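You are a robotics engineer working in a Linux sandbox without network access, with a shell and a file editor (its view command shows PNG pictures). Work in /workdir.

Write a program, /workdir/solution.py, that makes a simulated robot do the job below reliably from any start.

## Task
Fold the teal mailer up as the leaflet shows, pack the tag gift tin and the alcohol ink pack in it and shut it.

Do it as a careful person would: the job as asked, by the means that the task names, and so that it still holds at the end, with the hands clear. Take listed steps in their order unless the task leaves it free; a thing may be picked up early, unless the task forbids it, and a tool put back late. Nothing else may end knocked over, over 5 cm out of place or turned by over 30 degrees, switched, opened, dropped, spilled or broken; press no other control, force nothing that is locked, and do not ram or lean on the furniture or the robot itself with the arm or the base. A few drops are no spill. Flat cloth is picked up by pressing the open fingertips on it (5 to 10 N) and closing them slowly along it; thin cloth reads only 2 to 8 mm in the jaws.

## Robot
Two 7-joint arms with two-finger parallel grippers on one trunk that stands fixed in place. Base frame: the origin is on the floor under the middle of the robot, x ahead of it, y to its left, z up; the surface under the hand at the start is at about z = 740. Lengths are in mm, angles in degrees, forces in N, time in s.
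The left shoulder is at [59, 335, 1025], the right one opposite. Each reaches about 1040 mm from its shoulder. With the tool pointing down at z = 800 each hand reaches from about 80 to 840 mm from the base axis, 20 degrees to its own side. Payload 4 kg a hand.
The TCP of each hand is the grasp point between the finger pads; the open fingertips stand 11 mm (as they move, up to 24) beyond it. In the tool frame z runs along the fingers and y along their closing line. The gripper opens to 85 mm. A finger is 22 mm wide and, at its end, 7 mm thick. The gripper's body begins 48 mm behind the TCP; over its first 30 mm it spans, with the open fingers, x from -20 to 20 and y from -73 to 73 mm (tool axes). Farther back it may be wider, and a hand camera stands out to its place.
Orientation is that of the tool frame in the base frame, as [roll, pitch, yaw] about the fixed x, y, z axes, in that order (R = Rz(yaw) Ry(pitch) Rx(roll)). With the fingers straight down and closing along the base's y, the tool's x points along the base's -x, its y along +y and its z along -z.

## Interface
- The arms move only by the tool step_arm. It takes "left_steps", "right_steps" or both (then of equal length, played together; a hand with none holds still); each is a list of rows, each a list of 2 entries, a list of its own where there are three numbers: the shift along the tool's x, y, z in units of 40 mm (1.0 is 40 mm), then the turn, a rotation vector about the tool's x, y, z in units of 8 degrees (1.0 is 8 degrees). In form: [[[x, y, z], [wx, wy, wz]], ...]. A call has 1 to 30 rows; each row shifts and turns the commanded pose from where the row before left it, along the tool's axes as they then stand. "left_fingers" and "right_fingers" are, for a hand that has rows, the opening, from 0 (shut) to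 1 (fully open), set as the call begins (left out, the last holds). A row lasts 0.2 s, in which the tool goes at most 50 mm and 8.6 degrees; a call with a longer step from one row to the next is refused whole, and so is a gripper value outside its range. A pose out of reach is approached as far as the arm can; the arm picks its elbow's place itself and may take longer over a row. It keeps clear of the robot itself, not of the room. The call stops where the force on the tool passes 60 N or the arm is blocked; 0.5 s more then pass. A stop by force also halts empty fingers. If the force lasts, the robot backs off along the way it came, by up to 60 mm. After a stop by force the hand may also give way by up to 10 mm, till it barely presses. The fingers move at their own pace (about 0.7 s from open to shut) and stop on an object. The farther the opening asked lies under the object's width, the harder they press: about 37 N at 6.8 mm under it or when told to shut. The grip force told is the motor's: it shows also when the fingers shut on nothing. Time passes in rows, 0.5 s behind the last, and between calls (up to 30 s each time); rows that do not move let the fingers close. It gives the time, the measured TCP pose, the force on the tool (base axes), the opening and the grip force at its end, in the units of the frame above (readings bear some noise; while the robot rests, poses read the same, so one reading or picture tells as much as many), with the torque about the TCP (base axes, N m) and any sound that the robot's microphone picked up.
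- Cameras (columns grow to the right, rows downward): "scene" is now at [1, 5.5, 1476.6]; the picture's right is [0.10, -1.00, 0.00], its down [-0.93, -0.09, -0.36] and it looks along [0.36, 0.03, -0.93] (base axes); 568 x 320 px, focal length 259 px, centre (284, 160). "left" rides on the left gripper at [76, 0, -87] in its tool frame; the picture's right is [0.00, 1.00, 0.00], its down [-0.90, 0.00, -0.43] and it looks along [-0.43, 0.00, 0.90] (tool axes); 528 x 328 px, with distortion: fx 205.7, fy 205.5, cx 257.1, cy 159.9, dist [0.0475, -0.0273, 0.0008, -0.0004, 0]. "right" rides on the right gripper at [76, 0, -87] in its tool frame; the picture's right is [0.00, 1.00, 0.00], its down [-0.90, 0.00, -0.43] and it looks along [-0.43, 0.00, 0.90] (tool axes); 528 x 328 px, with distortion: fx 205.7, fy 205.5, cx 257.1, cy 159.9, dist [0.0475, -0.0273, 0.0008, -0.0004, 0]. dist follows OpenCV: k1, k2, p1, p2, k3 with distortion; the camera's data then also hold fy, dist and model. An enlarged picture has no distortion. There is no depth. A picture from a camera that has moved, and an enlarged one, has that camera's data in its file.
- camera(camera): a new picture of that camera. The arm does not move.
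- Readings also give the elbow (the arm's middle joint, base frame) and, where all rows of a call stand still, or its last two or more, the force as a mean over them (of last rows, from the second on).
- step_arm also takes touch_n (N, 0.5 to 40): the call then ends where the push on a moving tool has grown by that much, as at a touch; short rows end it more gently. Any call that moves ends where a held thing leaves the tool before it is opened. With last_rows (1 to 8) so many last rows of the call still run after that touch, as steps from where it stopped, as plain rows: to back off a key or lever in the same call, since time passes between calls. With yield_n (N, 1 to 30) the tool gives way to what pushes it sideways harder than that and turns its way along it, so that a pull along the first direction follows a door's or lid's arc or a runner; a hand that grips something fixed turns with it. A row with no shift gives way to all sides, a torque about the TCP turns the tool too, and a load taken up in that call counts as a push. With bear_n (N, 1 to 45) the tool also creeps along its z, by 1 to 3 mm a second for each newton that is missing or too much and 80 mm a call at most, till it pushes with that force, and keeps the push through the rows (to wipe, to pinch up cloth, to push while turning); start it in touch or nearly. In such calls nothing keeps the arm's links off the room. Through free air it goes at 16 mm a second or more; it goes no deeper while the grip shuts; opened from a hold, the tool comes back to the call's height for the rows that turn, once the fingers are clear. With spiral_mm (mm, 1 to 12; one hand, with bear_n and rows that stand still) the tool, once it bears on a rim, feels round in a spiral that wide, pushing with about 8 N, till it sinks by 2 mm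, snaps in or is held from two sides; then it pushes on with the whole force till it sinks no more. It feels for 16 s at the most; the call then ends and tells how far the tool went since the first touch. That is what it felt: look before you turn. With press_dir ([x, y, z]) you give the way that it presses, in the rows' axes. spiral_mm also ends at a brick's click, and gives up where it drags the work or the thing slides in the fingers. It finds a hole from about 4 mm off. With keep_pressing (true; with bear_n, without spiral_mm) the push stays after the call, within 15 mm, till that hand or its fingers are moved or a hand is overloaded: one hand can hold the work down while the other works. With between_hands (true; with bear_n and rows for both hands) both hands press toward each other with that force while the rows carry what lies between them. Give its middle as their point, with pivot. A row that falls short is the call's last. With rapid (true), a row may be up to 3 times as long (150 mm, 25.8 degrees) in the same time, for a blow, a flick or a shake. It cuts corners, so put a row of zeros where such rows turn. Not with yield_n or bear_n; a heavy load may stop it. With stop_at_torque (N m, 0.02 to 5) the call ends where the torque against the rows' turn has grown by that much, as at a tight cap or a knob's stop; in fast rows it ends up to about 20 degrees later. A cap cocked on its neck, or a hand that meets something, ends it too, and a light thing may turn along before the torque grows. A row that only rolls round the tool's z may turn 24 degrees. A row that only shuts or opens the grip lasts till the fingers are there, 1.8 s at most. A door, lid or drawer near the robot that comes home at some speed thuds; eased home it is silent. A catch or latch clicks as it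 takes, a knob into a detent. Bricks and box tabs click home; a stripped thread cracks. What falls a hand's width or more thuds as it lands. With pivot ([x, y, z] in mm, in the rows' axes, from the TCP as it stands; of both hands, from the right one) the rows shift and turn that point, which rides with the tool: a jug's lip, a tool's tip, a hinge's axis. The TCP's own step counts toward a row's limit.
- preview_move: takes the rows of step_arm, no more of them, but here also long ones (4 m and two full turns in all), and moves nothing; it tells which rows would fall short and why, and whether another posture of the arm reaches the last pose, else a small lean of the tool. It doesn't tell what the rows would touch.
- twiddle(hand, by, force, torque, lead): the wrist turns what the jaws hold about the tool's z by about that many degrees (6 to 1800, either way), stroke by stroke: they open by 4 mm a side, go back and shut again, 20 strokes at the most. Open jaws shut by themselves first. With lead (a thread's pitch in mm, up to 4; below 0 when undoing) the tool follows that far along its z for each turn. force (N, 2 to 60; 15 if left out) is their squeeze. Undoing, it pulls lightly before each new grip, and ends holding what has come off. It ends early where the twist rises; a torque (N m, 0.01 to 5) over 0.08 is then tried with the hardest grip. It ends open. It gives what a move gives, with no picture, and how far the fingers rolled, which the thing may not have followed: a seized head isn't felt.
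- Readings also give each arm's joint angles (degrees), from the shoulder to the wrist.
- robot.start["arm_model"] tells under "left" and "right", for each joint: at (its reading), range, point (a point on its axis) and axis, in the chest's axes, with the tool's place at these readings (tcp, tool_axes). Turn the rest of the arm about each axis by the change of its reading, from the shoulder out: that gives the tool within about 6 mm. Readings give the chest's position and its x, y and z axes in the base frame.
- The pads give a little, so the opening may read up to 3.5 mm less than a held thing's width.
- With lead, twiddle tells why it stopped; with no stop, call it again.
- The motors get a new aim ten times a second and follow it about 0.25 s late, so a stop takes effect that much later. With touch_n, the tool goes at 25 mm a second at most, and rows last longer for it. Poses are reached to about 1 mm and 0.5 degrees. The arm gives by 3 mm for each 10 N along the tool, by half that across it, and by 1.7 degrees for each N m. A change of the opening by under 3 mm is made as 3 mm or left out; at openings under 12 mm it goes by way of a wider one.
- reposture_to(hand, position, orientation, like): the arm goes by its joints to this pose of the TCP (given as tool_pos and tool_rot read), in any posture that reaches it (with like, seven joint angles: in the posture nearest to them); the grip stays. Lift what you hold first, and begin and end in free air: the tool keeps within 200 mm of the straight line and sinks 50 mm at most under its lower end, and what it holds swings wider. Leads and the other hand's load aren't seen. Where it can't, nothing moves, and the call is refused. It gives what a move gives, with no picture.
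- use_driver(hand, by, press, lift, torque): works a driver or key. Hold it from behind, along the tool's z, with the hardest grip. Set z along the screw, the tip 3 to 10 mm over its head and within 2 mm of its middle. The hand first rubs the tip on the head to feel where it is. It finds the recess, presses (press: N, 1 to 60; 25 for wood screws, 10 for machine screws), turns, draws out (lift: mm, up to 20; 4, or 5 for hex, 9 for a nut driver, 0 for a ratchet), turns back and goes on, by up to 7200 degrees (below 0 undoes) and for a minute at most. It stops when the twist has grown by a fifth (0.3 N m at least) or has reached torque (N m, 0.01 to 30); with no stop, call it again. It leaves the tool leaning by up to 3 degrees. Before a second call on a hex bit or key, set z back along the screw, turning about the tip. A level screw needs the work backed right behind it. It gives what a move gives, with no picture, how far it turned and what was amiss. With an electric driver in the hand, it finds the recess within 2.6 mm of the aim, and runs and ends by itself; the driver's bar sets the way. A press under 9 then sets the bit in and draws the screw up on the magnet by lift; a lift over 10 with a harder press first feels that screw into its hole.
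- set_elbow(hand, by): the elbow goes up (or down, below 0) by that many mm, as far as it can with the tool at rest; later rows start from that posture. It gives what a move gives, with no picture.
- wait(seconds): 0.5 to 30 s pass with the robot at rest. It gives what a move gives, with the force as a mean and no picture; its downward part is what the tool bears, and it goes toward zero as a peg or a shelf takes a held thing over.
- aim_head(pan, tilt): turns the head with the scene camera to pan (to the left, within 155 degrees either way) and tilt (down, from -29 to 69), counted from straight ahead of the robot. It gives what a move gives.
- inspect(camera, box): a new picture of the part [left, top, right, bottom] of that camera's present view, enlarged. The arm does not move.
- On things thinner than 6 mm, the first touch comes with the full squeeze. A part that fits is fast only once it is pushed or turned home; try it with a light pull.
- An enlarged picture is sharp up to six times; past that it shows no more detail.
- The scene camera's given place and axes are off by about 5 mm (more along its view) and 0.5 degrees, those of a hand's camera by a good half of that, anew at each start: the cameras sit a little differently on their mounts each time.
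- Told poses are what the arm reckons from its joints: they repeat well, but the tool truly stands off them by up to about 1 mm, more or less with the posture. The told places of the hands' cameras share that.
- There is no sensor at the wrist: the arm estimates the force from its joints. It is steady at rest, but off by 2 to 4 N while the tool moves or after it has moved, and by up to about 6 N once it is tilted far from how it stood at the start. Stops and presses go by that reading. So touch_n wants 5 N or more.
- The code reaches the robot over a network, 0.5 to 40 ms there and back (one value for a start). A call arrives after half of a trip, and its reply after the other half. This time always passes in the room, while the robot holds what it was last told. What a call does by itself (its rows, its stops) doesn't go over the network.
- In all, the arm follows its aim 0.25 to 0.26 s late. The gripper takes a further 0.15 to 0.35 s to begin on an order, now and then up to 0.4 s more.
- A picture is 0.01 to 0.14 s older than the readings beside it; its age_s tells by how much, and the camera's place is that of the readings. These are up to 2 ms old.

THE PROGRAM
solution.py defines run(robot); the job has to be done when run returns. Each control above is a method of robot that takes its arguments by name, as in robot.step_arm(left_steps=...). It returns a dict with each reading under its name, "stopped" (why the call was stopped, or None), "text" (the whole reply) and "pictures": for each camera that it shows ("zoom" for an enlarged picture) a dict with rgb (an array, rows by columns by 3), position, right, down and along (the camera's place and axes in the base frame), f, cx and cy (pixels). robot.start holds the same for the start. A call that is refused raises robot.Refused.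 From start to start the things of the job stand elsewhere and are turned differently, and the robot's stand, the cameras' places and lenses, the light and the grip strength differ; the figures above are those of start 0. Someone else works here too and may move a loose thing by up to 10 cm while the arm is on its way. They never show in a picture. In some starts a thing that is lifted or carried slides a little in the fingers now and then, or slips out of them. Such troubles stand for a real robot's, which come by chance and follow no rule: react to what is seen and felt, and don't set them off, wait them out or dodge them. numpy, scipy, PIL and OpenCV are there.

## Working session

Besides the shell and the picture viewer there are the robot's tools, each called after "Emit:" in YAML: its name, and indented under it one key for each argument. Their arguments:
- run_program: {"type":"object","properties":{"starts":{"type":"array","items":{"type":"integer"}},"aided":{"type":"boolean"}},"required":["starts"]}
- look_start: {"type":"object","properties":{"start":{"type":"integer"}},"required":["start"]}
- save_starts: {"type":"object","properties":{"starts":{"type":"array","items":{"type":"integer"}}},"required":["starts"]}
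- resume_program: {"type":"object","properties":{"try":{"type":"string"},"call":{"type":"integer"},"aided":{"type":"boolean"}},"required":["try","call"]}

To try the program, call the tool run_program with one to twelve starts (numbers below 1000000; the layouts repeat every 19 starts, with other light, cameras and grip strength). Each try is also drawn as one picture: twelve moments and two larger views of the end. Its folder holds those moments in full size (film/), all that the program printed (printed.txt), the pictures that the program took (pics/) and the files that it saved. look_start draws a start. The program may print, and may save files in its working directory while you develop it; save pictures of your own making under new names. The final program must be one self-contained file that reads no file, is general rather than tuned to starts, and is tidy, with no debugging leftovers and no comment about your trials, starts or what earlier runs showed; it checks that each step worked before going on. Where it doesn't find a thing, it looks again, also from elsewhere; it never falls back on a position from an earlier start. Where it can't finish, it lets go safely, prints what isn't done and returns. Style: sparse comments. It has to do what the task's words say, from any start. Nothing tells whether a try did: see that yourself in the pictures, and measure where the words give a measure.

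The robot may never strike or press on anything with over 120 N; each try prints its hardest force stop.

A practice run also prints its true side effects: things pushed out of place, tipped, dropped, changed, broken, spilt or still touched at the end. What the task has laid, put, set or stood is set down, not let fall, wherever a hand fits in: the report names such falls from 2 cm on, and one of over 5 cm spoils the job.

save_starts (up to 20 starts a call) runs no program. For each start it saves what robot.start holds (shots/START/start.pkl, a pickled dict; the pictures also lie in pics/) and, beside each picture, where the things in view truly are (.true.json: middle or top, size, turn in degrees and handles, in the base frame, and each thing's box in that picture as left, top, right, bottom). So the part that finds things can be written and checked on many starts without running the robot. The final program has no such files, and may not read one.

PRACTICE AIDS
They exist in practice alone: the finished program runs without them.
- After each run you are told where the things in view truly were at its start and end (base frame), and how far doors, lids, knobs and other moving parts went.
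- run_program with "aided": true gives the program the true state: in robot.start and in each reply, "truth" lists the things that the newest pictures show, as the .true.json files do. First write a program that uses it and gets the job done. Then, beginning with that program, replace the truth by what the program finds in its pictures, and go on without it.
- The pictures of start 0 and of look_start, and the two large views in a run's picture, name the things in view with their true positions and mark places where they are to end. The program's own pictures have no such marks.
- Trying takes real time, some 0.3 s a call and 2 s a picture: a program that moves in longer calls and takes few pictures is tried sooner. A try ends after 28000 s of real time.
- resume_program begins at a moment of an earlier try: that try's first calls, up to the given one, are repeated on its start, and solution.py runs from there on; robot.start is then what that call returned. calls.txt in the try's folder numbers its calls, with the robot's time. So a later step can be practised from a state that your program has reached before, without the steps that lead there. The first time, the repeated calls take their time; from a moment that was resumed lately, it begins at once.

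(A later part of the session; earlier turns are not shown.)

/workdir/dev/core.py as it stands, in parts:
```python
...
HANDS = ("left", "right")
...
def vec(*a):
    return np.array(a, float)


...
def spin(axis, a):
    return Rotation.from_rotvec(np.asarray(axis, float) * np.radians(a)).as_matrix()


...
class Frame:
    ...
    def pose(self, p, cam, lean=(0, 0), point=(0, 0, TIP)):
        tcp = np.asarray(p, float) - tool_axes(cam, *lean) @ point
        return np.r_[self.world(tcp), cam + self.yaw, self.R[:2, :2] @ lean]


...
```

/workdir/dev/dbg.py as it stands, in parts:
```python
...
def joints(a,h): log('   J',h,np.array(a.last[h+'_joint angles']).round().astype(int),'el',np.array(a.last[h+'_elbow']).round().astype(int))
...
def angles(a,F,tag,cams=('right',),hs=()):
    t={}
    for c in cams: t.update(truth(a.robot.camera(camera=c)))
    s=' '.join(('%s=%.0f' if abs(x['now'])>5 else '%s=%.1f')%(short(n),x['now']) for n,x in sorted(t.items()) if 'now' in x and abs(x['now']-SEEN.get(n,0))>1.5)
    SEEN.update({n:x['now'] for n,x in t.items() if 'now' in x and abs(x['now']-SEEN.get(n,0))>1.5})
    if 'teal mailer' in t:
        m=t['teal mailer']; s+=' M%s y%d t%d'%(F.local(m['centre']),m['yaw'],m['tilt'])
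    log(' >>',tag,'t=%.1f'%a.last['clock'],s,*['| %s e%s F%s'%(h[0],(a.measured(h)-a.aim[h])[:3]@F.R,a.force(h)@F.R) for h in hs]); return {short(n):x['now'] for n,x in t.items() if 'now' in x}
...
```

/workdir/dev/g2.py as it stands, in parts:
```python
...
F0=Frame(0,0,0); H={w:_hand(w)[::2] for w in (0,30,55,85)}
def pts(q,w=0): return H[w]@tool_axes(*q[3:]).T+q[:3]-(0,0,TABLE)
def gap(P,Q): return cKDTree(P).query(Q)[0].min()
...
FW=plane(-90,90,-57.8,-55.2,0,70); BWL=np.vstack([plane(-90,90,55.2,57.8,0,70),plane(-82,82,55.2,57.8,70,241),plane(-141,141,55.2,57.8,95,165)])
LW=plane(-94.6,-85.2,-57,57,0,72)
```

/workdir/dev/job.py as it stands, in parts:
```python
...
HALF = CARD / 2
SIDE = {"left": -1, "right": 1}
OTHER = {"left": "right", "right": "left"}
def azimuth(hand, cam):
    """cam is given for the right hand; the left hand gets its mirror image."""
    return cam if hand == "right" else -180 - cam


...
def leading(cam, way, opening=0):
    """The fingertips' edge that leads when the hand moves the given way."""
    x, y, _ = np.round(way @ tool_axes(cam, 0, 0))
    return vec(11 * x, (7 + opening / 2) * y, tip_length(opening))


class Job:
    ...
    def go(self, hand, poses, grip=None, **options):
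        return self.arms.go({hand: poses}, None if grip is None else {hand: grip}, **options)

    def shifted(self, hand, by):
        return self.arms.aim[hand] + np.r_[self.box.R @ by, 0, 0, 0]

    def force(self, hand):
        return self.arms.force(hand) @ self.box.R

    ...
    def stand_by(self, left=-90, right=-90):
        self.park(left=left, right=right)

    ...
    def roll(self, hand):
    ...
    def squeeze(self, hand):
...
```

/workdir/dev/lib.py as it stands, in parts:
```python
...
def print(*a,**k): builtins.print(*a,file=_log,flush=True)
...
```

```bash
cd /workdir; cat dev/job.py; cat dev/dbg.py
```

```text
CARD = 2.7
HALF = CARD / 2
SIDE = {"left": -1, "right": 1}
OTHER = {"left": "right", "right": "left"}


def azimuth(hand, cam):
    """cam is given for the right hand; the left hand gets its mirror image."""
    return cam if hand == "right" else -180 - cam


def lowest(cam, lean):
    R = tool_axes(cam, *lean)
    return vec(-11 * np.clip(30 * R[2, 0], -1, 1), -7 * np.clip(30 * R[2, 1], -1, 1), TIP)


def leading(cam, way, opening=0):
    """The fingertips' edge that leads when the hand moves the given way."""
    x, y, _ = np.round(way @ tool_axes(cam, 0, 0))
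    return vec(11 * x, (7 + opening / 2) * y, tip_length(opening))


class Job:
    def __init__(self, robot):
        self.robot, self.arms = robot, Arms(robot)
        self.box = None

    def go(self, hand, poses, grip=None, **options):
        return self.arms.go({hand: poses}, None if grip is None else {hand: grip}, **options)

    def shifted(self, hand, by):
        return self.arms.aim[hand] + np.r_[self.box.R @ by, 0, 0, 0]

    def force(self, hand):
        return self.arms.force(hand) @ self.box.R

    def lag(self, hand):
        return (self.arms.measured(hand) - self.arms.aim[hand])[:3] @ self.box.R

    def rise(self, hand, z):
        if self.arms.aim[hand][2] < TABLE + TIP + z:
            self.go(hand, self.shifted(hand, Z * (TABLE + TIP + z - self.arms.aim[hand][2])))

    def park(self, **cams):
        """Takes hands out to their own sides and turns them there."""
        ways, goals = {}, {}
        for hand, cam in cams.items():
            now = self.arms.aim[hand] = self.arms.measured(hand)
            goal = goals[hand] = vec(410, -SIDE[hand] * 270, TABLE + 220, cam - 90, 0, 0)
            ways[hand] = [np.r_[now[:2], max(now[2], TABLE + 150), now[3:]], np.r_[goal[:3], now[3:]]]
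            if self.arms.last[hand + "_joint angles"][5] > 0:
                ways[hand][1][4:] = 0
        self.arms.go(ways, dict.fromkeys(cams, 0), speed=45)
        for hand in cams:
            if self.arms.tangled(hand):
                self.arms.reposture(hand, goals[hand])
        self.arms.go(goals)

    def stand_by(self, left=-90, right=-90):
        self.park(left=left, right=right)

    def hold(self, hand, place, cam, lean, force=(0, 0, 20), height=110):
        """Pins the card to the table with the shut fingers."""
        p, point = vec(*place, CARD), lowest(cam, lean)
        up = -tool_axes(0, *lean)[:, 2]
        self.go(hand, [self.box.pose(p + h * up, cam, lean, point) for h in (height, 8)], 0)
        tare = self.force(hand)
        self.go(hand, self.box.pose(p - 4 * Z, cam, lean, point), speed=5)
        for _ in range(3):
            miss = self.force(hand) - tare - force
            if np.abs(miss).max() > 2.5:
                self.go(hand, self.shifted(hand, np.clip(miss / (2.6, 2.6, 3.5), -4, 4)), speed=4)
        show(self.arms, self.box, 'hold', [hand])

    def let_go(self, hand, height=110):
        up = -tool_axes(*self.arms.aim[hand][3:])[:, 2]
        self.go(hand, [self.arms.aim[hand] + np.r_[h * up, 0, 0, 0] for h in (14, height)])

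    def at_edge(self, hinge, out, length, angle, cam, lean=(0, 0), over=0):
        """The pose that meets a flap's edge at that angle, the fingertips reaching past it by over."""
        along, inner = out * cos(angle) + Z * sin(angle), Z * cos(angle) - out * sin(angle)
        down = tool_axes(cam, *lean)[:, 2]
        p = hinge + length * along - HALF * inner + over * (down if down @ inner < 0 else -along)
        return self.box.pose(p, cam, lean, leading(cam, -out))

    def pry(self, hand, hinge, out, length, cam, push, top, rows, sag=0):
        """Lifts a flat flap by the friction of the fingertips against its edge."""
        normal = tool_axes(cam, 0, 0)[:, 0]
        normal *= np.sign(normal @ out)

        def at(angle, depth, dz=0):
            shift = self.box.R @ (-depth * spin(np.cross(out, Z), angle) @ normal + dz * Z)
            return self.at_edge(hinge, out, length, angle, cam) + np.r_[shift, 0, 0, 0]

        self.go(hand, [at(0, -5, 50), at(0, -5, 5)], 0)
        tare = self.force(hand)
        self.go(hand, at(0, -5, -2), speed=3)
        dz = self.arms.measured(hand)[2] - at(0, 0)[2]
        self.go(hand, at(0, 3, dz - 0.6), speed=3)
        felt = (self.force(hand) - tare) @ normal
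        depth = 3 + np.clip((push - felt) / 1.8, -2, 7)
        log('  pry felt %.1f lag %.1f depth %.1f' % (felt, self.lag(hand) @ normal, depth))
        arc = [at(a, depth + sag * min(a / 25, 1), dz) for a in np.linspace(0, top, rows + 1)]
        self.go(hand, [at(0, depth, dz - 0.6), *arc], speed=40)
        angles(self.arms, self.box, 'pried', [hand], [hand])
        self.go(hand, at(top, -14), speed=12)

    def locate(self, cams=('left', 'right', 'scene')):
        for c in cams:
            t = truth(self.robot.camera(camera=c))
            if 'teal mailer' in t:
                self.box = tframe(t)
                return

    def shove(self, goal, seat, start, cam, flip=1):
        """Cages the blank between two fingertips that slide on the table, and takes it to the goal."""
        box = self.box

        def poses(frame, place, z):
            return {h: frame.pose((flip * SIDE[h] * place[0], place[1], z[h]), azimuth(h, cam) + 90 * (1 - flip)) for h in HANDS}

        def move(*stages, **options):
            self.arms.go({h: [s[h] for s in stages] for h in HANDS}, {h: 0 for h in HANDS}, **options)

        move(*(poses(box, start, dict.fromkeys(HANDS, z)) for z in (90, 6)))
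        z = dict.fromkeys(HANDS, -2)
        move(poses(box, start, z), speed=4)
        z = {h: z[h] + self.lag(h)[2] - 0.7 for h in HANDS}
        show(self.arms, box, 'touch')
        move(poses(box, seat, z), speed=8)
        turn, hub = wrap(goal.yaw - box.yaw), vec(0, 67, 0)
        frames = []
        for s in np.linspace(0, 1, 3 + int(abs(turn) / 8))[1:]:
            yaw = box.yaw + s * turn
            frames.append(Frame(*((1 - s) * box.world(hub) + s * goal.world(hub) - spin(Z, yaw) @ hub)[:2], yaw))
        move(*(poses(f, seat, z) for f in frames), speed=18)
        show(self.arms, box, 'shoved')
        move(*(poses(frames[-1], start, dict.fromkeys(HANDS, z)) for z in (8, 100)))
        self.locate()
        log('slide from', box.o, box.yaw, 'goal', goal.o, goal.yaw, 'got', self.box.o, self.box.yaw)

    def turn(self, goal):
        self.stand_by(0, -180)
        self.shove(goal, (120.5, 129.5), (150, 139), -180)

    def advance(self, goal):
        self.stand_by()
        self.locate()
        self.shove(goal, (149.5, -69), (163, -83), -90)

    def fold_front(self):
        self.stand_by()
        self.locate()
        self.hold("left", (0, 25), -90, (-26, 0), (0, 4, 24))
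        hinge = vec(24, -56.5, HALF)
        for i in range(5):
            self.pry("right", hinge, -Y, 68.5, -90, 12, 42, 6)
            t = angles(self.arms, self.box, 'free')
            self.locate(['right'])
            if t.get('FW', 0) > 8:
                break
        else:
            raise SystemExit
        hinge = hinge + 40 * X
        B = lambda a, L=68.5: self.at_edge(hinge, -Y, L, a, -90, (np.interp(a, [14, 90], [0, 22]), np.interp(a, [14, 40, 90], [-12, -20, 0])), np.interp(a, [14, 30], [9, 12]))
        self.go("right", [B(25, 85), B(14, 80), B(14)], speed=15)
        self.go("right", [B(a) for a in np.linspace(14, 154, 16)], speed=20); angles(self.arms, self.box, 'top', hs=['right'])
        self.robot.wait(seconds=8); angles(self.arms, self.box, 'dwell', hs=['right'])
        self.go("right", [B(a) for a in np.linspace(150, 70, 10)], speed=20); angles(self.arms, self.box, 'rest')
        self.rise("right", 130)
        self.let_go("left", 130)

    def fold_back(self):
        self.stand_by()
        self.go("right", self.box.pose((150, 200, 100), -109))
        self.locate()
        self.hold("left", (27, 20), -90, (-15, 0), (-1, -2, 20))
        hinge = vec(97, 56.5, HALF)
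        for i in range(4):
            self.pry("right", hinge, Y, 164.7, -109, 7, 40, 8, 1)
            t = angles(self.arms, self.box, 'free')
            if t.get('BW', 0) > 5:
                break
        else:
            raise SystemExit
        hinge = vec(101, 56.5, HALF)
        B = lambda a, L=160: self.at_edge(hinge, Y, L, a, -90, (np.interp(a, [10, 40, 75, 115], [0, 28, 28, 5]), np.interp(a, [60, 120], [0, 8])), np.interp(a, [6, 12, 80, 110], [14, 15, 15, 30]))
        self.go("right", [B(20, 190), B(6, 175), B(6)], speed=15)
        cur = 6
        for top in (30, 74):
            self.go("right", [B(a) for a in np.linspace(cur, top, 6)[1:]], speed=25); t = angles(self.arms, self.box, top, hs=['right']); cur = top
            if top == 30 and t.get('BW', 0) < 15: raise SystemExit
        self.go("right", [B(a) for a in np.linspace(74, 22, 6)], speed=25)
        self.let_go("left", 120)
        self.hold("left", (-195, -10), -90, (-15, 0), (0, 0, 20))
        self.go("right", [B(a) for a in np.linspace(22, 108, 11)[1:]], speed=25); angles(self.arms, self.box, 108, hs=['right'])

        def C(a):
            u, length, ly = (np.interp(a, (108, 122, 132), k) for k in ((101, 55, 40), (130, 100, 62), (8, 24, 14)))
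            return self.at_edge(vec(u, 56.5, HALF), Y, length, a, -90, (9, ly))

        for lo, hi in ((108, 132), (132, 144), (144, 150), (150, 155)):
            self.go("right", [C(a) for a in np.linspace(lo, hi, 5)], speed=15, rest=4); SEEN.clear(); angles(self.arms, self.box, hi, ['right', 'scene'], hs=['right']); joints(self.arms, 'right')
        self.robot.wait(seconds=8); angles(self.arms, self.box, 'dwell', ['right', 'scene'], hs=['right'])
        self.go("right", [C(a) for a in np.linspace(150, 108, 8)] + [B(a) for a in (100, 90, 78)] + [B(78, 190)], speed=25)
        self.go("right", self.box.pose((190, 150, 170), -90))
        self.let_go("left", 130)
        angles(self.arms, self.box, 'rest', ['scene', 'right'])

    def fold_ears(self, hand):
        s, other = SIDE[hand], OTHER[hand]
        cam = azimuth(hand, -180)
        self.stand_by(0, -180)
        self.locate()
        self.hold(other, (-s * 200, -5), azimuth(other, -180), (-s * 12, 0), (0, 0, 15))
        for back, lean, reach, z, top in ((1, 41, 36, 21, 145), (-1, 0, 38, 38, 148)):
            def at(a, off=0):
                turn = spin(X, -back * 1) @ spin(Z, -s * back * a)
                angles = tool_angles(turn @ tool_axes(cam, s * lean, 0), cam - s * back * a)
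                p = vec(s * 89.8, back * 56.5, HALF) + turn @ vec(s * reach, 0, z)
                return self.box.pose(p, angles[0], angles[1:], (0, 0, TIP + off))

            self.go(hand, [at(-15, 110), at(-15, 50)], 45); joints(self.arms, hand)
            self.go(hand, at(-15), speed=20)
            self.go(hand, [], 0, rest=3)
            angles(self.arms, self.box, 'pinch w%.1f' % self.arms.opening(hand), [hand], [hand])
            for lo, hi in ((-15, 50), (50, 100), (100, top)):
                self.go(hand, [at(a) for a in np.linspace(lo, hi, 8)[1:]]); joints(self.arms, hand)
            angles(self.arms, self.box, 'over', [hand], [hand])
            self.robot.wait(seconds=4)
            self.go(hand, [at(a) for a in np.linspace(135, 90, 7)])
            self.go(hand, [], 24, rest=2)
            self.go(hand, at(90, 90)); joints(self.arms, hand)
            angles(self.arms, self.box, 'rest', [hand, 'scene'], [hand])
            if back > 0:
                self.go(hand, self.shifted(hand, 125 * Z)); joints(self.arms, hand)
                self.arms.reposture(hand, self.box.pose((s * 200, -70, 230), cam))
        self.let_go(other, 130)

    def fold_side(self, hand):
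        s, other = SIDE[hand], OTHER[hand]
        cam, out = azimuth(hand, -180), s * X
        self.park(**{hand: cam, other: azimuth(other, -45)})
        self.locate()
        self.hold(other, (-s * 34, -6), azimuth(other, -45), (-s * 8, 0), (-s * 3, 0, 24), 130); joints(self.arms, other)
        hinge = vec(s * 165.7, 0, HALF)
        n = hand[0].upper()
        for i in range(5):
            self.pry(hand, hinge, out, 68.8, cam, 10, 55, 7)
            t = angles(self.arms, self.box, 'free', [hand])
            if t.get(n + 'IW', 0) + t.get(n + 'WT', 0) > 8:
                break
        else:
            raise SystemExit
        B = lambda a, L=68.8: self.at_edge(hinge + Z * np.interp(a, [90, 180], [0, 4]), out, L, a, cam, (s * np.interp(a, [14, 100, 170], [8, 8, 20]), 0), np.interp(a, [14, 30, 100, 170], [9, 12, 14, 26]))
        self.go(hand, [B(25, 85), B(12, 80), B(12)], speed=15)
        for lo, hi in ((12, 60), (60, 120), (120, 180)):
            self.go(hand, [B(a) for a in np.linspace(lo, hi, 6)[1:]], speed=20); angles(self.arms, self.box, hi, [hand], [hand])
        self.robot.wait(seconds=10)
        self.go(hand, [B(a) for a in np.linspace(170, 70, 8)], speed=20); angles(self.arms, self.box, 'rest', [hand])

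        def fold(a, depth, below):
            ridge = vec(s * 93.3, 0, HALF) + max((spin(-s * Y, a) @ vec(s * r, 0, z) for r, z in ((74.7, 5), (69.1, -HALF))), key=lambda p: s * p[0])
            return self.box.pose(ridge - depth * out - below * Z, cam, (s * np.interp(a, [45, 90], [0, 12]), 0), leading(cam, -out))

        self.go(hand, [fold(0, -15, -30), fold(0, -10, 5), fold(0, 4, 5)], speed=10); angles(self.arms, self.box, 'push', [hand], [hand])
        for lo, hi in ((0, 45), (45, 86)):
            self.go(hand, [fold(a, np.interp(a, [20, 55], [4, 0]), np.interp(a, [20, 60], [5, 14])) for a in np.linspace(lo, hi, 7)[1:]], speed=20); angles(self.arms, self.box, hi, [hand], [hand])
        self.robot.wait(seconds=4)
        self.go(hand, [fold(a, 0, 14) for a in (75, 60, 45)] + [fold(45, -30, 0)], speed=20); angles(self.arms, self.box, 'rest', [hand], [hand])
        self.park(**{hand: -90})
        self.squeeze(hand)

    def roll(self, hand):
        s, other = SIDE[hand], OTHER[hand]
        A = lambda tag: angles(self.arms, self.box, tag, [hand, other], HANDS)

        def ridge(a, off):
            return self.box.pose(vec(s * 93.3, 0, HALF) + spin(-s * Y, a) @ vec(s * (77 + off), 0, 1), -90, (s * np.interp(a, [48, 90], [30, 10]), 0))

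        self.go(hand, [ridge(48, 50), ridge(48, 6)], 0); A('near')
        self.go(hand, ridge(48, -5), speed=4); A('touch')
        self.go(hand, [ridge(a, -5) for a in (60, 70, 80, 89)], speed=10); A('89')
        self.go(hand, ridge(90, -12), speed=4); A('press')
        cam = azimuth(other, -355)

        def sweep(a, r=52, off=0):
            p = vec(s * 88, 0, 74) + spin(-s * Y, a) @ vec(-s * r, 0, HALF - off)
            return self.box.pose(p, cam, (-s * 33, 0), (-11, 0, TIP))

        self.go(other, [self.shifted(other, 24 * Z), self.box.pose((-s * 20, 0, 95), cam, (-s * 33, 0)), sweep(-14)]); A('above'); joints(self.arms, other)
        for lo, hi in ((0, 50), (50, 75), (75, 86)):
            self.go(other, [sweep(a) for a in np.linspace(lo, hi, 5)], speed=10); A(hi)
        for off in (-17, -21, -25, -29):
            self.go(hand, ridge(92, off), speed=3, rest=2); A(off)
            if self.force(hand)[2] > 44: break
        self.go(other, sweep(92), speed=3, rest=2); A(92)
        self.robot.inspect(camera=hand, box=[100, 50, 428, 328])
        self.go(other, sweep(70), speed=10); A('back')
        self.go(hand, [ridge(92, 0), ridge(92, 40)], speed=10); A('off')


    def preload(self, hand, e):
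        self.arms.aim[hand] = self.shifted(hand, -vec(*e))

    def squeeze(self, hand):
        s, other = SIDE[hand], OTHER[hand]
        out = s * X
        A = lambda tag: angles(self.arms, self.box, '%s w%.1f g%.0f L%.0f' % (tag, self.arms.opening(hand), self.arms.last[hand + '_grip_force'], self.force(other)[2]), [hand], [hand])

        def straddle(u, z, lean, opening):
            point = leading(-90, out, opening) - 7 * np.sign(leading(-90, out)[1]) * Y
            return self.box.pose((s * u, 0, z), -90, (s * lean, 0), point)

        self.go(hand, [straddle(180, 120, 20, 55), straddle(165, 36, 35, 55)], 55); A('near')
        self.go(hand, [straddle(125, 50, 35, 55), straddle(97, 52, 35, 55)], speed=12); A('up')
        self.go(hand, [straddle(97, 48, 10, 55), straddle(98, 32, 3, 55)], speed=10); A('down')
        self.go(hand, straddle(112, 30, 0, 55), speed=8); A('mid')
        self.go(hand, [], 30, rest=5); A('30')
        self.go(hand, self.box.pose((s * 89.8, 0, 26), -90), speed=3); A('centre')
        self.go(hand, [], 0, rest=30); A('shut')
        for z in (20, 14, 8, 2):
            self.go(hand, self.box.pose((s * 89.8, 0, z), -90), speed=3, rest=3); A(z)
        self.go(hand, [], 30, rest=3); A('open')
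        self.go(hand, self.shifted(hand, 100 * Z)); A('done')


import builtins, pickle
np.set_printoptions(precision=1, suppress=True, linewidth=200)
_log=open('log.txt','w'); NCALL=[0]; EL={}; SEEN={}
def log(*a): builtins.print(*a,file=_log,flush=True)
def trace(r):
    NCALL[0]+=1
    for h in HANDS:
        if abs(r[h+'_elbow'][1])>520 and abs(r[h+'_elbow'][1]-EL.get(h,0))>15: log('  ELBOW t=%.1f'%r['clock'],h,np.array(r[h+'_elbow'])); EL[h]=r[h+'_elbow'][1]
    for l in r['text'].split('\n'):
        if not any(l.startswith(k) for k in ('clock','left_','right_','left joints','right joints','chest','head','truth','stops so far')): log('  TEXT t=%.1f'%r['clock'],l[:200])
def truth(r): return {t['name']:t for t in r.get('truth',[])} if not isinstance(r.get('truth'),dict) else {t['name']:t for t in r['truth']['things']}
def short(n): return ''.join(w[0] for w in n.split()[2:]).upper() if n not in('teal mailer lid',) else 'LID'
def tframe(t): m=t['teal mailer']; return Frame(m['centre'][0],m['centre'][1],m['yaw'])
def joints(a,h): log('   J',h,np.array(a.last[h+'_joint angles']).round().astype(int),'el',np.array(a.last[h+'_elbow']).round().astype(int))
def show(a,F,tag,hs=HANDS):
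    log(tag,'t=%.1f'%a.last['clock'],*['| %s e%s F%s w%.1f j%.0f,%.0f'%(h[0],(a.measured(h)-a.aim[h])[:3]@F.R,a.force(h)@F.R,a.opening(h),*a.last[h+'_joint angles'][5:]) for h in hs])
def angles(a,F,tag,cams=('right',),hs=()):
    t={}
    for c in cams: t.update(truth(a.robot.camera(camera=c)))
    s=' '.join(('%s=%.0f' if abs(x['now'])>5 else '%s=%.1f')%(short(n),x['now']) for n,x in sorted(t.items()) if 'now' in x and abs(x['now']-SEEN.get(n,0))>1.5)
    SEEN.update({n:x['now'] for n,x in t.items() if 'now' in x and abs(x['now']-SEEN.get(n,0))>1.5})
    if 'teal mailer' in t:
        m=t['teal mailer']; s+=' M%s y%d t%d'%(F.local(m['centre']),m['yaw'],m['tilt'])
    log(' >>',tag,'t=%.1f'%a.last['clock'],s,*['| %s e%s F%s'%(h[0],(a.measured(h)-a.aim[h])[:3]@F.R,a.force(h)@F.R) for h in hs]); return {short(n):x['now'] for n,x in t.items() if 'now' in x}
from scipy.spatial import cKDTree
def _box(x0,x1,y0,y1,z0,z1,s=4):
    g=[np.linspace(a,b,max(2,int(abs(b-a)/s)+1)) for a,b in((x0,x1),(y0,y1),(z0,z1))]
    P=np.stack(np.meshgrid(*g,indexing='ij'),-1); m=np.zeros(P.shape[:3],bool)
    m[[0,-1]]=1;m[:,[0,-1]]=1;m[:,:,[0,-1]]=1; return P[m]
def cyl(r,z0,z1):
    a,z=np.meshgrid(np.linspace(0,6.28,50),np.arange(z0,z1,5)); return np.stack([r*np.cos(a),r*np.sin(a),z],-1).reshape(-1,3)
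def _hand(w=0):
    f=w/85; tip=24.2-13.2*f**2.5; o=w/2; P=[]
    for s in (1,-1):
        P+=[_box(-11,11,s*o,s*(o+7),tip-6,tip),_box(-11,11,s*o,s*(o+12),tip-37,tip-6)]
        for z in np.arange(-85,tip-29,4):
            y=np.interp(z,[-85,-65,-50,-25,-15,-5],[42,62,55,38,25,12])*(1-f)+f*np.interp(z,[-85,-65,-48,-35,-20],[42,66,74,70,55])
            x=13 if z>-30 else 19.5
            P.append(_box(-x,x,s*(0 if z<-48 else o*(z+48)/(tip+19)),s*y,z,z+.1))
    P+=[cyl(38,-140,-85),cyl(46,-300,-140),_box(65,98,-14,14,-115,-83),_box(37,70,-10,10,-120,-105),_box(37,78,-50,50,-170,-138)]
    return np.vstack(P)
_HC={}
def watch(a,paths,grip):
    n=max(map(len,paths.values())); best=(1e9,0)
    for i in sorted({*range(0,n,2),n-1}):
        P=[]
        for h in HANDS:
            w=int(round(grip.get(h,a.opening(h))/17))*17
            if w not in _HC: _HC[w]=_hand(w)[::3]
            q=paths[h][i] if h in paths else a.aim[h]; P.append(_HC[w]@tool_axes(*q[3:]).T+q[:3])
        if np.linalg.norm(P[0].mean(0)-P[1].mean(0))<330: best=min(best,(cKDTree(P[0]).query(P[1],distance_upper_bound=25)[0].min(),i))
    if best[0]<20: log('  NEAR t=%.1f hands %.0f mm at row %d/%d'%(a.last['clock'],*best,n))
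```

```bash
cd /workdir; cat dev/r.py; python3 - <<'E'
s=open('dev/job.py').read()
a=s.index("    def roll(self, hand):"); b=s.index("    def preload")
new='''    def roll(self, hand):
        s, other = SIDE[hand], OTHER[hand]
        A = lambda tag: angles(self.arms, self.box, tag, [hand, other], HANDS)

        def ridge(a, off):
            p = vec(s * 93.3, -40, HALF) + spin(-s * Y, a) @ vec(s * (77 + off), 0, 1)
            return self.box.pose(p, -90, (s * np.interp(a, [46, 90], [30, 12]), -8))

        def sweep(a, r=52):
            p = vec(s * 88, 0, 74) + spin(-s * Y, a) @ vec(-s * r, 0, HALF)
            return self.box.pose(p, -90, (-s * 42, 0), leading(-90, s * X))

        self.go(hand, [ridge(46, 50), ridge(46, 6)], 0); A('near')
        self.go(hand, ridge(46, -5), speed=4); A('touch')
        self.go(hand, [ridge(a, -5) for a in (60, 70, 80, 90)], speed=10); A('90')
        self.go(hand, ridge(91, -9), speed=4); A('press')
        self.go(other, [self.shifted(other, 24 * Z), self.box.pose((-s * 25, 0, 90), azimuth(other, -45), (-s * 15, 0)), sweep(-25, 70), sweep(-8)]); A('above'); joints(self.arms, other)
        for lo, hi in ((0, 55), (55, 78)):
            self.go(other, [sweep(a) for a in np.linspace(lo, hi, 5)], speed=10); A(hi)
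        for a, b in ((86, 92), (92, 93), (97, 95)):
            self.arms.go({other: sweep(a), hand: ridge(b, -9)}, speed=4, rest=2); A(a)
        for off in (-14, -18, -22, -26, -30):
            self.go(hand, ridge(95, off), speed=3, rest=2); A(off)
            if self.force(hand)[2] > 40: break
        self.robot.inspect(camera=hand, box=[100, 50, 428, 328])
        self.go(other, sweep(70), speed=10); A('back')
        self.go(hand, [ridge(92, 0), ridge(92, 40)], speed=10); A('off')

'''
s=s[:a]+new+s[b:]
s=s[:s.index("    def squeeze")]
s=s.replace("        self.squeeze(hand)\n","        self.roll(hand)\n")
open('dev/job.py','w').write(s)
E
dev/mk 'preload("left",(-0.4,2.1,9.8))' 'roll("right")'; ls runs | tail -3; sed -n 212,220p runs/045_start10/calls.txt | cut -c1-150
```

```text
def run(robot):
    j=Job(robot); j.locate(['scene','left','right'])
    try:
        for s in STEPS: log('==',s); eval('j.'+s)
    except SystemExit: log('ABORT')
043_start10
044_start10
045_start10
212 328.3 s wait
213 330.0 s step_arm
214 330.0 s camera
215 331.7 s step_arm
216 334.6 s step_arm
217 336.9 s step_arm
218 336.9 s camera
219 338.8 s step_arm
220 338.9 s camera
```

Emit:
resume_program:
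  try: "045_start10"
  call: 216
  aided: true

```text
start 10: the program ran to its end; ended at 360 s after 50 calls; force stops 0; side effects: none; picture: runs/046_start10/film.png
truly, at the start (base frame, mm): teal mailer middle [390.0, 22.0, 741.0], turned -80.0 degrees; tag gift tin middle [386.0, 327.0, 748.0], turned -40.0 degrees; teal mailer inside top [393.0, 23.0, 743.0], turned -80.0 degrees; alcohol ink pack middle [401.0, -374.0, 754.0], turned -28.0 degrees; teal mailer left back ear middle [458.0, 151.0, 741.0], turned to 0.0 degrees (shut 90.0, open 0.0); teal mailer left lid wing middle [549.0, 159.0, 741.0], turned to 0.0 degrees (shut 90.0, open 0.0); teal mailer left inner wall middle [355.0, 222.0, 741.0], turned to 0.0 degrees (shut 90.0, open 0.0); teal mailer left wall top middle [361.0, 186.0, 741.0], turned to 0.0 degrees (shut 90.0, open 0.0); teal mailer left outer wall middle [368.0, 148.0, 741.0], turned to -0.0 degrees (shut 90.0, open 0.0); teal mailer right inner wall middle [424.0, -178.0, 741.0], turned to 0.0 degrees (shut 90.0, open 0.0); teal mailer right wall top middle [418.0, -141.0, 741.0], turned to 0.0 degrees (shut 90.0, open 0.0); teal mailer right back ear middle [498.0, -76.0, 741.0], turned to 0.0 degrees (shut 90.0, open 0.0); teal mailer back wall middle [479.0, 38.0, 741.0], turned to -0.0 degrees (shut 90.0, open 0.0); teal mailer lid middle [567.0, 53.0, 741.0], turned to -0.0 degrees (shut 90.0, open 0.0); teal mailer right outer wall middle [411.0, -104.0, 741.0], turned to -0.0 degrees (shut 90.0, open 0.0); teal mailer right lid wing middle [586.0, -53.0, 741.0], turned to 0.0 degrees (shut 90.0, open 0.0)
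truly, at the end (base frame, mm): teal mailer middle [482.0, 6.0, 741.0], turned -97.0 degrees; tag gift tin middle [386.0, 327.0, 748.0], turned -40.0 degrees; teal mailer inside top [485.0, 6.0, 743.0], turned -97.0 degrees; alcohol ink pack middle [401.0, -374.0, 754.0], turned -28.0 degrees; teal mailer right inner wall middle [471.0, -80.0, 776.0], turned to 87.3 degrees (shut 90.0, open 0.0); teal mailer right outer wall middle [470.0, -87.0, 776.0], turned to 89.6 degrees (shut 90.0, open 0.0); teal mailer right front ear middle [439.0, -79.0, 776.0], turned to 89.5 degrees (shut 90.0, open 0.0); teal mailer right wall top middle [471.0, -83.0, 810.0], turned to 92.1 degrees (shut 90.0, open 0.0); teal mailer front wall middle [424.0, 13.0, 776.0], turned to 87.9 degrees (shut 90.0, open 0.0); teal mailer back wall middle [539.0, -1.0, 776.0], turned to 87.8 degrees (shut 90.0, open 0.0); teal mailer right lid wing middle [530.0, -108.0, 865.0], turned to 1.0 degrees (shut 90.0, open 0.0); teal mailer lid middle [543.0, -1.0, 865.0], turned to -0.9 degrees (shut 90.0, open 0.0); teal mailer left front ear middle [460.0, 101.0, 776.0], turned to 85.1 degrees (shut 90.0, open 0.0); teal mailer left back ear middle [525.0, 95.0, 776.0], turned to 83.1 degrees (shut 90.0, open 0.0); teal mailer tuck flap middle [548.0, -2.0, 951.0], turned to -0.2 degrees (shut 90.0, open 0.0); teal mailer left outer wall middle [497.0, 133.0, 742.0], turned to 0.1 degrees (shut 90.0, open 0.0)
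truly, parts that move: teal mailer left back ear turns from 90 (shut) to 0 (open) degrees: 0 at the start, 0 to 83.2 on the way, 83.1 at the end; teal mailer left lid wing turns from 90 (shut) to 0 (open) degrees: 0 at the start, 0 to 0 on the way, 0 at the end; teal mailer left inner wall turns from 90 (shut) to 0 (open) degrees: 0 at the start, 0 to 0.3 on the way, 0.3 at the end; teal mailer left wall top turns from 90 (shut) to 0 (open) degrees: 0 at the start, -0.3 to 0 on the way, -0.3 at the end; teal mailer left outer wall turns from 90 (shut) to 0 (open) degrees: -0 at the start, -0 to 0.2 on the way, 0.1 at the end; teal mailer right inner wall turns from 90 (shut) to 0 (open) degrees: 0 at the start, 0 to 154.3 on the way, 87.3 at the end; teal mailer right wall top turns from 90 (shut) to 0 (open) degrees: 0 at the start, -0.6 to 93 on the way, 92.1 at the end; teal mailer right back ear turns from 90 (shut) to 0 (open) degrees: 0 at the start, 0 to 90.3 on the way, 90.3 at the end
```

```bash
cd /workdir; dev/lg
```

```text
== preload("left",(-0.4,2.1,9.8))
== roll("right")
 >> near t=336.6 BW=86 FW=88 LBE=83 LFE=85 RBE=83 RFE=86 RIW=93 ROW=47 RWT=12 M[0. 0. 1.] y-90 t0 | l e[-0.4 2.1 9.8] F[-1.7 -0.2 21.6] | r e[-0.1 -0.9 -0.4] F[2.1 -2. -0.8]
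 >> touch t=337.7 RIW=102 RWT=17 M[0. 0. 1.] y-90 t0 | l e[-0.4 2.1 9.8] F[-2.1 -0.2 21.8] | r e[3.6 0.3 3.2] F[11.7 -3.2 9.7]
 >> 90 t=339.9 RBE=90 RFE=90 RIW=99 ROW=90 M[0. 0. 1.] y-90 t0 | l e[-0.4 2.1 9.8] F[-2. -0.1 21.7] | r e[1. 0.8 4.1] F[5.3 -1.3 8.9]
 >> press t=340.9 RWT=22 M[0. 0. 1.] y-90 t0 | l e[-0.4 2.1 9.8] F[-2.1 0.1 21.6] | r e[1.5 0.8 8. ] F[6.5 -1.6 16.5]
 >> above t=343.8 M[0. 0. 1.] y-90 t0 | l e[-0.8 0.1 -1.2] F[-0.9 1.6 0.5] | r e[1.2 0.9 8. ] F[6. -1.8 16.2]
 J left [-21 65 -67 108 46 23 123] el [410 477 1206]
 >> 55 t=346.2 RIW=118 RWT=26 M[0. 0. 1.] y-90 t0 | l e[-1. -0.1 -1.3] F[-0.6 1.4 -0.2] | r e[0.7 0.8 7.7] F[5.3 -2.2 17.1]
 NEAR t=346.2 hands 14 mm at row 4/5
 >> 78 t=347.7 RIW=131 RWT=32 M[0. 0. 1.] y-90 t0 | l e[-2.4 -0.1 -0.4] F[-2.8 0.7 -0.8] | r e[-0.1 0.9 7.6] F[4.2 -2.1 16.2]
 NEAR t=347.7 hands 14 mm at row 2/4
 >> 86 t=349.1 RIW=114 RWT=58 M[2. 4. 1.] y-92 t0 | l e[-0.8 0.4 -0. ] F[-1. 1.3 -1. ] | r e[0.2 1. 6. ] F[4.3 -0.5 12.7]
 NEAR t=349.1 hands 13 mm at row 2/4
 >> 92 t=350.4 RIW=110 RWT=68 M[2. 4. 1.] y-92 t0 | l e[-1.7 -0.3 -0.9] F[-1.2 0.9 -0.1] | r e[1.1 1.3 4.9] F[5.1 -0.4 11.5]
 NEAR t=350.4 hands 11 mm at row 2/4
 >> 97 t=351.8 RWT=70 M[5. 10. 1.] y-97 t0 | l e[-2.6 0. -0.4] F[-3.2 0.8 0.1] | r e[1.6 1.5 5.3] F[5.3 -0.7 10.6]
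 NEAR t=351.8 hands 10 mm at row 2/4
 TEXT t=353.1 heard: click, click
 >> -14 t=353.1 RIW=101 RWT=80 M[5. 10. 1.] y-97 t0 | l e[-2.6 0. -1.2] F[-3.6 1.2 -1.3] | r e[0.7 1.4 9.4] F[7.5 -3. 20.7]
 NEAR t=353.1 hands 10 mm at row 0/4
 >> -18 t=354.5 M[5. 10. 1.] y-97 t0 | l e[-2.6 0. -1.1] F[-3.7 1.5 -1.6] | r e[0.3 1.5 13.3] F[7.5 -4.8 27.7]
 NEAR t=354.5 hands 10 mm at row 0/4
 >> -22 t=355.9 M[5. 10. 1.] y-97 t0 | l e[-2.7 0. -1.1] F[-3.6 1.7 -1.8] | r e[-0.2 1.5 17.1] F[9.2 -6.6 36.3]
 NEAR t=355.9 hands 10 mm at row 2/4
 >> -26 t=357.2 RIW=94 RWT=86 M[5. 11. 1.] y-97 t0 | l e[-2.8 0. -1.1] F[-3.9 1.6 -1.7] | r e[-0.5 1.6 20.6] F[9.1 -7. 43.5]
 NEAR t=357.2 hands 10 mm at row 0/3
 >> back t=358.4 RIW=87 RWT=93 M[5. 11. 1.] y-97 t0 | l e[-0.5 -0.9 0.2] F[0.7 2. -0.3] | r e[-0.7 1.7 20.1] F[8.6 -6.1 42. ]
 NEAR t=358.4 hands 12 mm at row 0/7
 >> off t=360.3 BW=88 M[5. 11. 1.] y-97 t0 | l e[-1.5 0.1 -0.2] F[1.2 1.8 -0.2] | r e[-0. 0.3 -0.3] F[0.9 -1.2 0.5]
```

```bash
cd /workdir; ls runs/046_start10/ runs/046_start10/film runs/046_start10/pics | head -80; cat dev/sh.py; cat dev/g2.py
```

```text
runs/046_start10/:
calls.txt
film
film.png
log.txt
pics
printed.txt
solution.py

runs/046_start10/film:
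00_280s.png
01_296s.png
02_296s.png
03_316s.png
04_316s.png
05_335s.png
06_335s.png
07_335s.png
08_335s.png
09_353s.png
10_353s.png
11_360s.png

runs/046_start10/pics:
256_scene.json
256_scene.png
258_right.json
258_right.png
259_left.json
259_left.png
261_right.json
261_right.png
262_left.json
262_left.png
264_right.json
264_right.png
265_left.json
265_left.png
267_right.json
267_right.png
268_left.json
268_left.png
270_right.json
270_right.png
271_left.json
271_left.png
273_right.json
273_right.png
274_left.json
274_left.png
276_right.json
276_right.png
277_left.json
277_left.png
279_right.json
279_right.png
280_left.json
280_left.png
282_right.json
282_right.png
283_left.json
283_left.png
285_right.json
285_right.png
286_left.json
286_left.png
289_right.json
289_right.png
290_left.json
290_left.png
292_right.json
292_right.png
293_left.json
293_left.png
295_right.json
295_right.png
296_left.json
296_left.png
298_right.json
298_right.png
import sys,glob
sys.path.insert(0,'/workdir/dev')
from vis import sheet
run=sys.argv[1]; pat=sys.argv[2] if len(sys.argv)>2 else '*'
d=sorted(glob.glob('/workdir/runs/%s*'%('' if run=='-' else run)),key=lambda x:int(x.split('/')[-1].split('_')[0]))[-1]
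f=sorted(sum([glob.glob(d+'/pics/'+p+'.png') for p in pat.split(',')],[]))
f=[x for x in f if not x.split('/')[-1].startswith('000_')]
if len(sys.argv)>5: f=eval('f[%s]'%sys.argv[5])
print(d,len(f))
sheet(f,'/workdir/view/a.png',int(sys.argv[3]) if len(sys.argv)>3 else 3,float(sys.argv[4]) if len(sys.argv)>4 else 1)
import sys,os; os.chdir('/tmp')
src=open('/workdir/dev/core.py').read()+open('/workdir/dev/dbg.py').read()+open('/workdir/dev/job.py').read()
exec(src)
F0=Frame(0,0,0); H={w:_hand(w)[::2] for w in (0,30,55,85)}
def pts(q,w=0): return H[w]@tool_axes(*q[3:]).T+q[:3]-(0,0,TABLE)
def gap(P,Q): return cKDTree(P).query(Q)[0].min()
def plane(u0,u1,v0,v1,z0,z1): return _box(u0,u1,v0,v1,z0,z1,3)
FW=plane(-90,90,-57.8,-55.2,0,70); BWL=np.vstack([plane(-90,90,55.2,57.8,0,70),plane(-82,82,55.2,57.8,70,241),plane(-141,141,55.2,57.8,95,165)])
LW=plane(-94.6,-85.2,-57,57,0,72)
```

View /workdir/runs/046_start10/film.png

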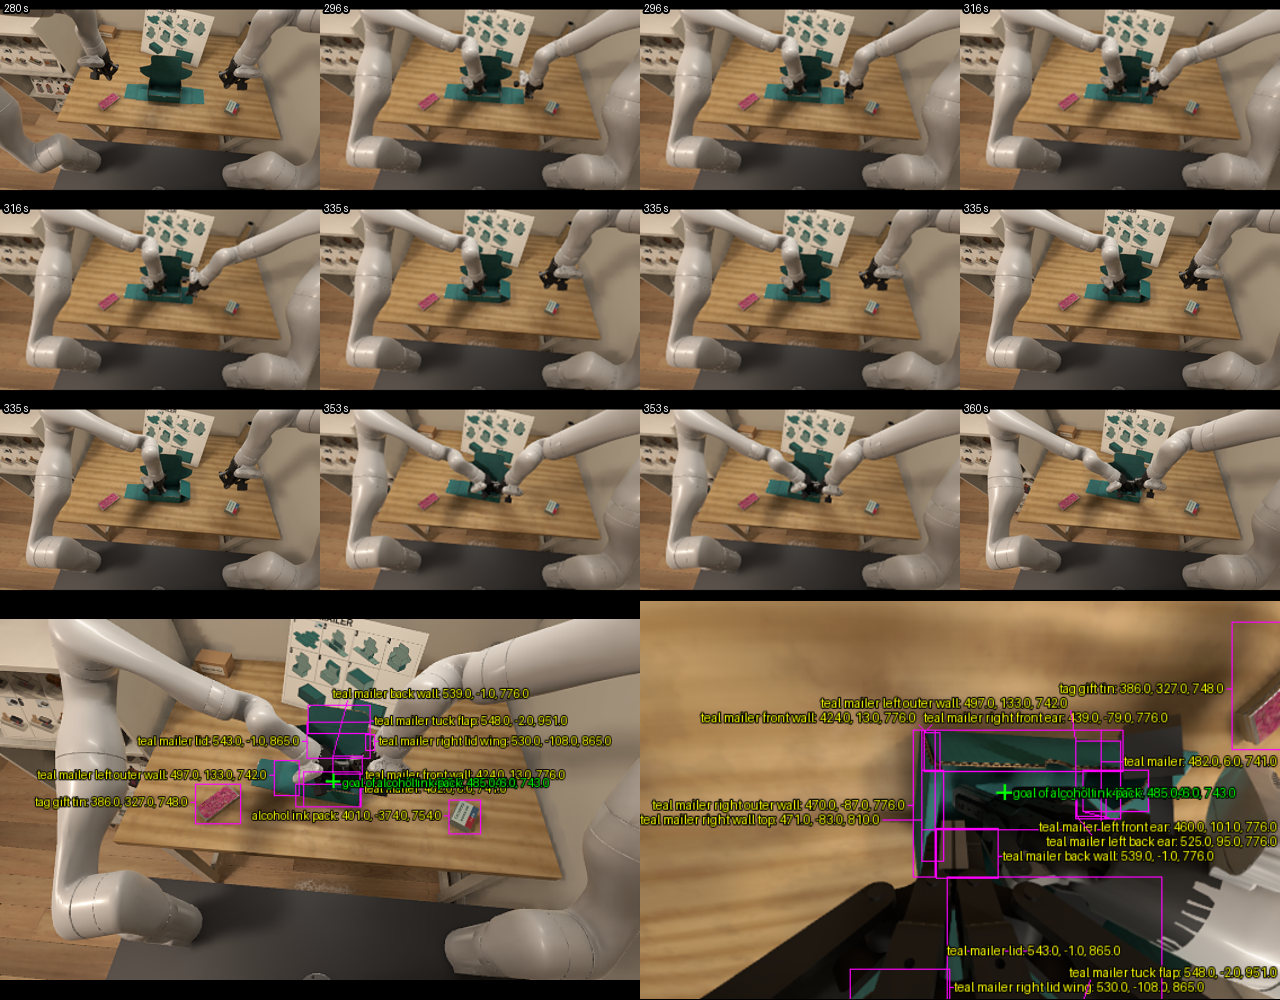

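```bash
cd /workdir; cat > /tmp/c1.py <<'E'
exec(open('/workdir/dev/g2.py').read())
s=1
def ridge(a,off,v,lx,ly,cam=-90): return F0.pose(vec(93.3,v,HALF)+spin(-Y,a)@vec(77+off,0,1),cam,(lx,ly))
def sweep(a,v,lx,ly,r=52): return F0.pose(vec(88,v,74)+spin(-Y,a)@vec(-r,0,HALF),-90,(lx,ly),leading(-90,X))
for vb,lxb,lyb,va,lxa,lya in [(-40,12,-8,0,-42,0),(-22,20,-14,-4,-42,0),(-22,24,-14,-6,-42,0),(-20,28,-10,-6,-42,0),(-15,30,-6,-8,-42,0),(-20,24,-18,-6,-44,0),(-25,24,-14,-8,-44,2)]:
    B=pts(ridge(92,-4,vb,lxb,lyb)); r=[]
    for a in (0,30,55,78,90):
        A=pts(sweep(a,va,lxa,lya)); r.append((gap(A,B),gap(A,BWL),gap(A,FW),gap(A,LW*[1,1,1])))
    r=np.array(r); print((vb,lxb,lyb,va,lxa,lya),'hands',r[:,0],'A-lid %.0f A-FW %.0f A-LW %.0f'%tuple(r[:,1:].min(0)),'B-lid %.0f'%gap(B,BWL))
E
python3 /tmp/c1.py
```

```text
(-40, 12, -8, 0, -42, 0) hands [31.3 31.8 24.1 16.9 12.2] A-lid 9 A-FW 22 A-LW 17 B-lid 78
(-22, 20, -14, -4, -42, 0) hands [41.9 41.3 31.2 16.2  6.7] A-lid 13 A-FW 23 A-LW 17 B-lid 68
(-22, 24, -14, -6, -42, 0) hands [48.1 46.1 35.4 18.4  7.7] A-lid 15 A-FW 24 A-LW 17 B-lid 68
(-20, 28, -10, -6, -42, 0) hands [51.5 50.4 36.9 19.2  8.6] A-lid 15 A-FW 24 A-LW 17 B-lid 59
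(-15, 30, -6, -8, -42, 0) hands [51.8 52.2 37.3 19.4  8.8] A-lid 17 A-FW 24 A-LW 17 B-lid 46
(-20, 24, -18, -6, -44, 0) hands [51.  49.1 38.  20.5  9.7] A-lid 15 A-FW 22 A-LW 16 B-lid 67
(-25, 24, -14, -8, -44, 2) hands [51.3 49.6 38.4 21.  10.2] A-lid 10 A-FW 23 A-LW 16 B-lid 71
```

```bash
cd /workdir; python3 - <<'E'
s=open('dev/job.py').read()
a=s.index("    def roll(self, hand):"); b=s.index("    def preload")
new='''    def roll(self, hand):
        s, other = SIDE[hand], OTHER[hand]
        A = lambda tag: angles(self.arms, self.box, tag, [hand], HANDS)

        def ridge(a, off):
            p = vec(s * 93.3, -22, HALF) + spin(-s * Y, a) @ vec(s * (77 + off), 0, 1)
            return self.box.pose(p, -90, (s * np.interp(a, [46, 90], [30, 24]), -14))

        def sweep(a, r=55):
            p = vec(s * 88, -6, 74) + spin(-s * Y, a) @ vec(-s * r, 0, HALF)
            return self.box.pose(p, -90, (-s * 43, 0), leading(-90, s * X))

        self.go(hand, [ridge(46, 50), ridge(46, 6)], 0); A('near')
        self.go(hand, ridge(46, -5), speed=4); A('touch')
        self.go(hand, [ridge(a, -5) for a in (60, 70, 80, 90)], speed=10); A('90')
        self.go(hand, ridge(91, -9), speed=4); A('press')
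        self.go(other, [self.shifted(other, 24 * Z), self.box.pose((-s * 25, -6, 90), azimuth(other, -45), (-s * 15, 0)), sweep(-25, 70), sweep(-8)]); A('above'); joints(self.arms, other); joints(self.arms, hand)
        for lo, hi in ((0, 55), (55, 78)):
            self.go(other, [sweep(a) for a in np.linspace(lo, hi, 5)], speed=10); A(hi)
        for a, b in ((86, 92), (92, 93)):
            self.arms.go({other: sweep(a), hand: ridge(b, -9)}, speed=4, rest=2); A(a)
        clicks = 0
        for off in (-13, -17, -21, -25, -29):
            self.go(hand, ridge(94, off), speed=3, rest=2); clicks += self.arms.last['text'].count('click'); A(off)
            if self.force(hand)[2] > 36 or clicks > 1: break
        self.go(other, [sweep(70), sweep(30)], speed=10); A('back')
        self.go(hand, [ridge(92, 0), ridge(92, 60)], speed=10); A('off')
        self.go(other, self.box.pose((-s * 40, -20, 150), -90, (-s * 20, 0)))
        self.stand_by()
        angles(self.arms, self.box, 'done', ['scene', hand])

'''
s=s[:a]+new+s[b:]
open('dev/job.py','w').write(s)
E
dev/mk 'preload("left",(-0.4,2.1,9.8))' 'roll("right")' 'fold_side("left")'
```

```text
(no output)
```

Emit:
resume_program:
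  try: "045_start10"
  call: 216
  aided: true

```text
start 10: the program ran to its end; ended at 454 s after 106 calls; force stops 0; side effects: none; picture: runs/047_start10/film.png
truly, at the start (base frame, mm): teal mailer middle [390.0, 22.0, 741.0], turned -80.0 degrees; tag gift tin middle [386.0, 327.0, 748.0], turned -40.0 degrees; teal mailer inside top [393.0, 23.0, 743.0], turned -80.0 degrees; alcohol ink pack middle [401.0, -374.0, 754.0], turned -28.0 degrees; teal mailer left back ear middle [458.0, 151.0, 741.0], turned to 0.0 degrees (shut 90.0, open 0.0); teal mailer left lid wing middle [549.0, 159.0, 741.0], turned to 0.0 degrees (shut 90.0, open 0.0); teal mailer left inner wall middle [355.0, 222.0, 741.0], turned to 0.0 degrees (shut 90.0, open 0.0); teal mailer left wall top middle [361.0, 186.0, 741.0], turned to 0.0 degrees (shut 90.0, open 0.0); teal mailer left outer wall middle [368.0, 148.0, 741.0], turned to -0.0 degrees (shut 90.0, open 0.0); teal mailer right inner wall middle [424.0, -178.0, 741.0], turned to 0.0 degrees (shut 90.0, open 0.0); teal mailer right wall top middle [418.0, -141.0, 741.0], turned to 0.0 degrees (shut 90.0, open 0.0); teal mailer right back ear middle [498.0, -76.0, 741.0], turned to 0.0 degrees (shut 90.0, open 0.0); teal mailer back wall middle [479.0, 38.0, 741.0], turned to -0.0 degrees (shut 90.0, open 0.0); teal mailer lid middle [567.0, 53.0, 741.0], turned to -0.0 degrees (shut 90.0, open 0.0); teal mailer right outer wall middle [411.0, -104.0, 741.0], turned to -0.0 degrees (shut 90.0, open 0.0); teal mailer right lid wing middle [586.0, -53.0, 741.0], turned to 0.0 degrees (shut 90.0, open 0.0)
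truly, at the end (base frame, mm): teal mailer middle [496.0, 17.0, 741.0], turned -106.0 degrees; tag gift tin middle [386.0, 327.0, 748.0], turned -40.0 degrees; teal mailer inside top [500.0, 16.0, 743.0], turned -106.0 degrees; alcohol ink pack middle [401.0, -374.0, 754.0], turned -28.0 degrees; teal mailer right lid wing middle [531.0, -105.0, 865.0], turned to 1.0 degrees (shut 90.0, open 0.0); teal mailer right wall top middle [457.0, -124.0, 792.0], turned to 12.4 degrees (shut 90.0, open 0.0); teal mailer right inner wall middle [464.0, -97.0, 812.0], turned to 93.1 degrees (shut 90.0, open 0.0); teal mailer left inner wall middle [528.0, 129.0, 812.0], turned to 93.5 degrees (shut 90.0, open 0.0); teal mailer left wall top middle [535.0, 156.0, 793.0], turned to 12.6 degrees (shut 90.0, open 0.0); teal mailer left front ear middle [489.0, 114.0, 776.0], turned to 85.2 degrees (shut 90.0, open 0.0); teal mailer left lid wing middle [590.0, 102.0, 865.0], turned to 0.0 degrees (shut 90.0, open 0.0); teal mailer right outer wall middle [464.0, -97.0, 765.0], turned to 43.1 degrees (shut 90.0, open 0.0); teal mailer left outer wall middle [528.0, 131.0, 766.0], turned to 44.2 degrees (shut 90.0, open 0.0); teal mailer right front ear middle [439.0, -64.0, 776.0], turned to 83.1 degrees (shut 90.0, open 0.0); teal mailer right back ear middle [504.0, -82.0, 777.0], turned to 83.1 degrees (shut 90.0, open 0.0); teal mailer left back ear middle [554.0, 97.0, 777.0], turned to 83.3 degrees (shut 90.0, open 0.0)
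truly, parts that move: teal mailer left back ear turns from 90 (shut) to 0 (open) degrees: 0 at the start, 0 to 104.3 on the way, 83.3 at the end; teal mailer left lid wing turns from 90 (shut) to 0 (open) degrees: 0 at the start, 0 to 0 on the way, 0 at the end; teal mailer left inner wall turns from 90 (shut) to 0 (open) degrees: 0 at the start, 0 to 154.3 on the way, 93.5 at the end; teal mailer left wall top turns from 90 (shut) to 0 (open) degrees: 0 at the start, -0.3 to 25.7 on the way, 12.6 at the end; teal mailer left outer wall turns from 90 (shut) to 0 (open) degrees: -0 at the start, -0.1 to 81.8 on the way, 44.2 at the end; teal mailer right inner wall turns from 90 (shut) to 0 (open) degrees: 0 at the start, 0 to 105.5 on the way, 93.1 at the end; teal mailer right wall top turns from 90 (shut) to 0 (open) degrees: 0 at the start, 0 to 16.9 on the way, 12.4 at the end; teal mailer right back ear turns from 90 (shut) to 0 (open) degrees: 0 at the start, 0 to 100.2 on the way, 83.1 at the end
```

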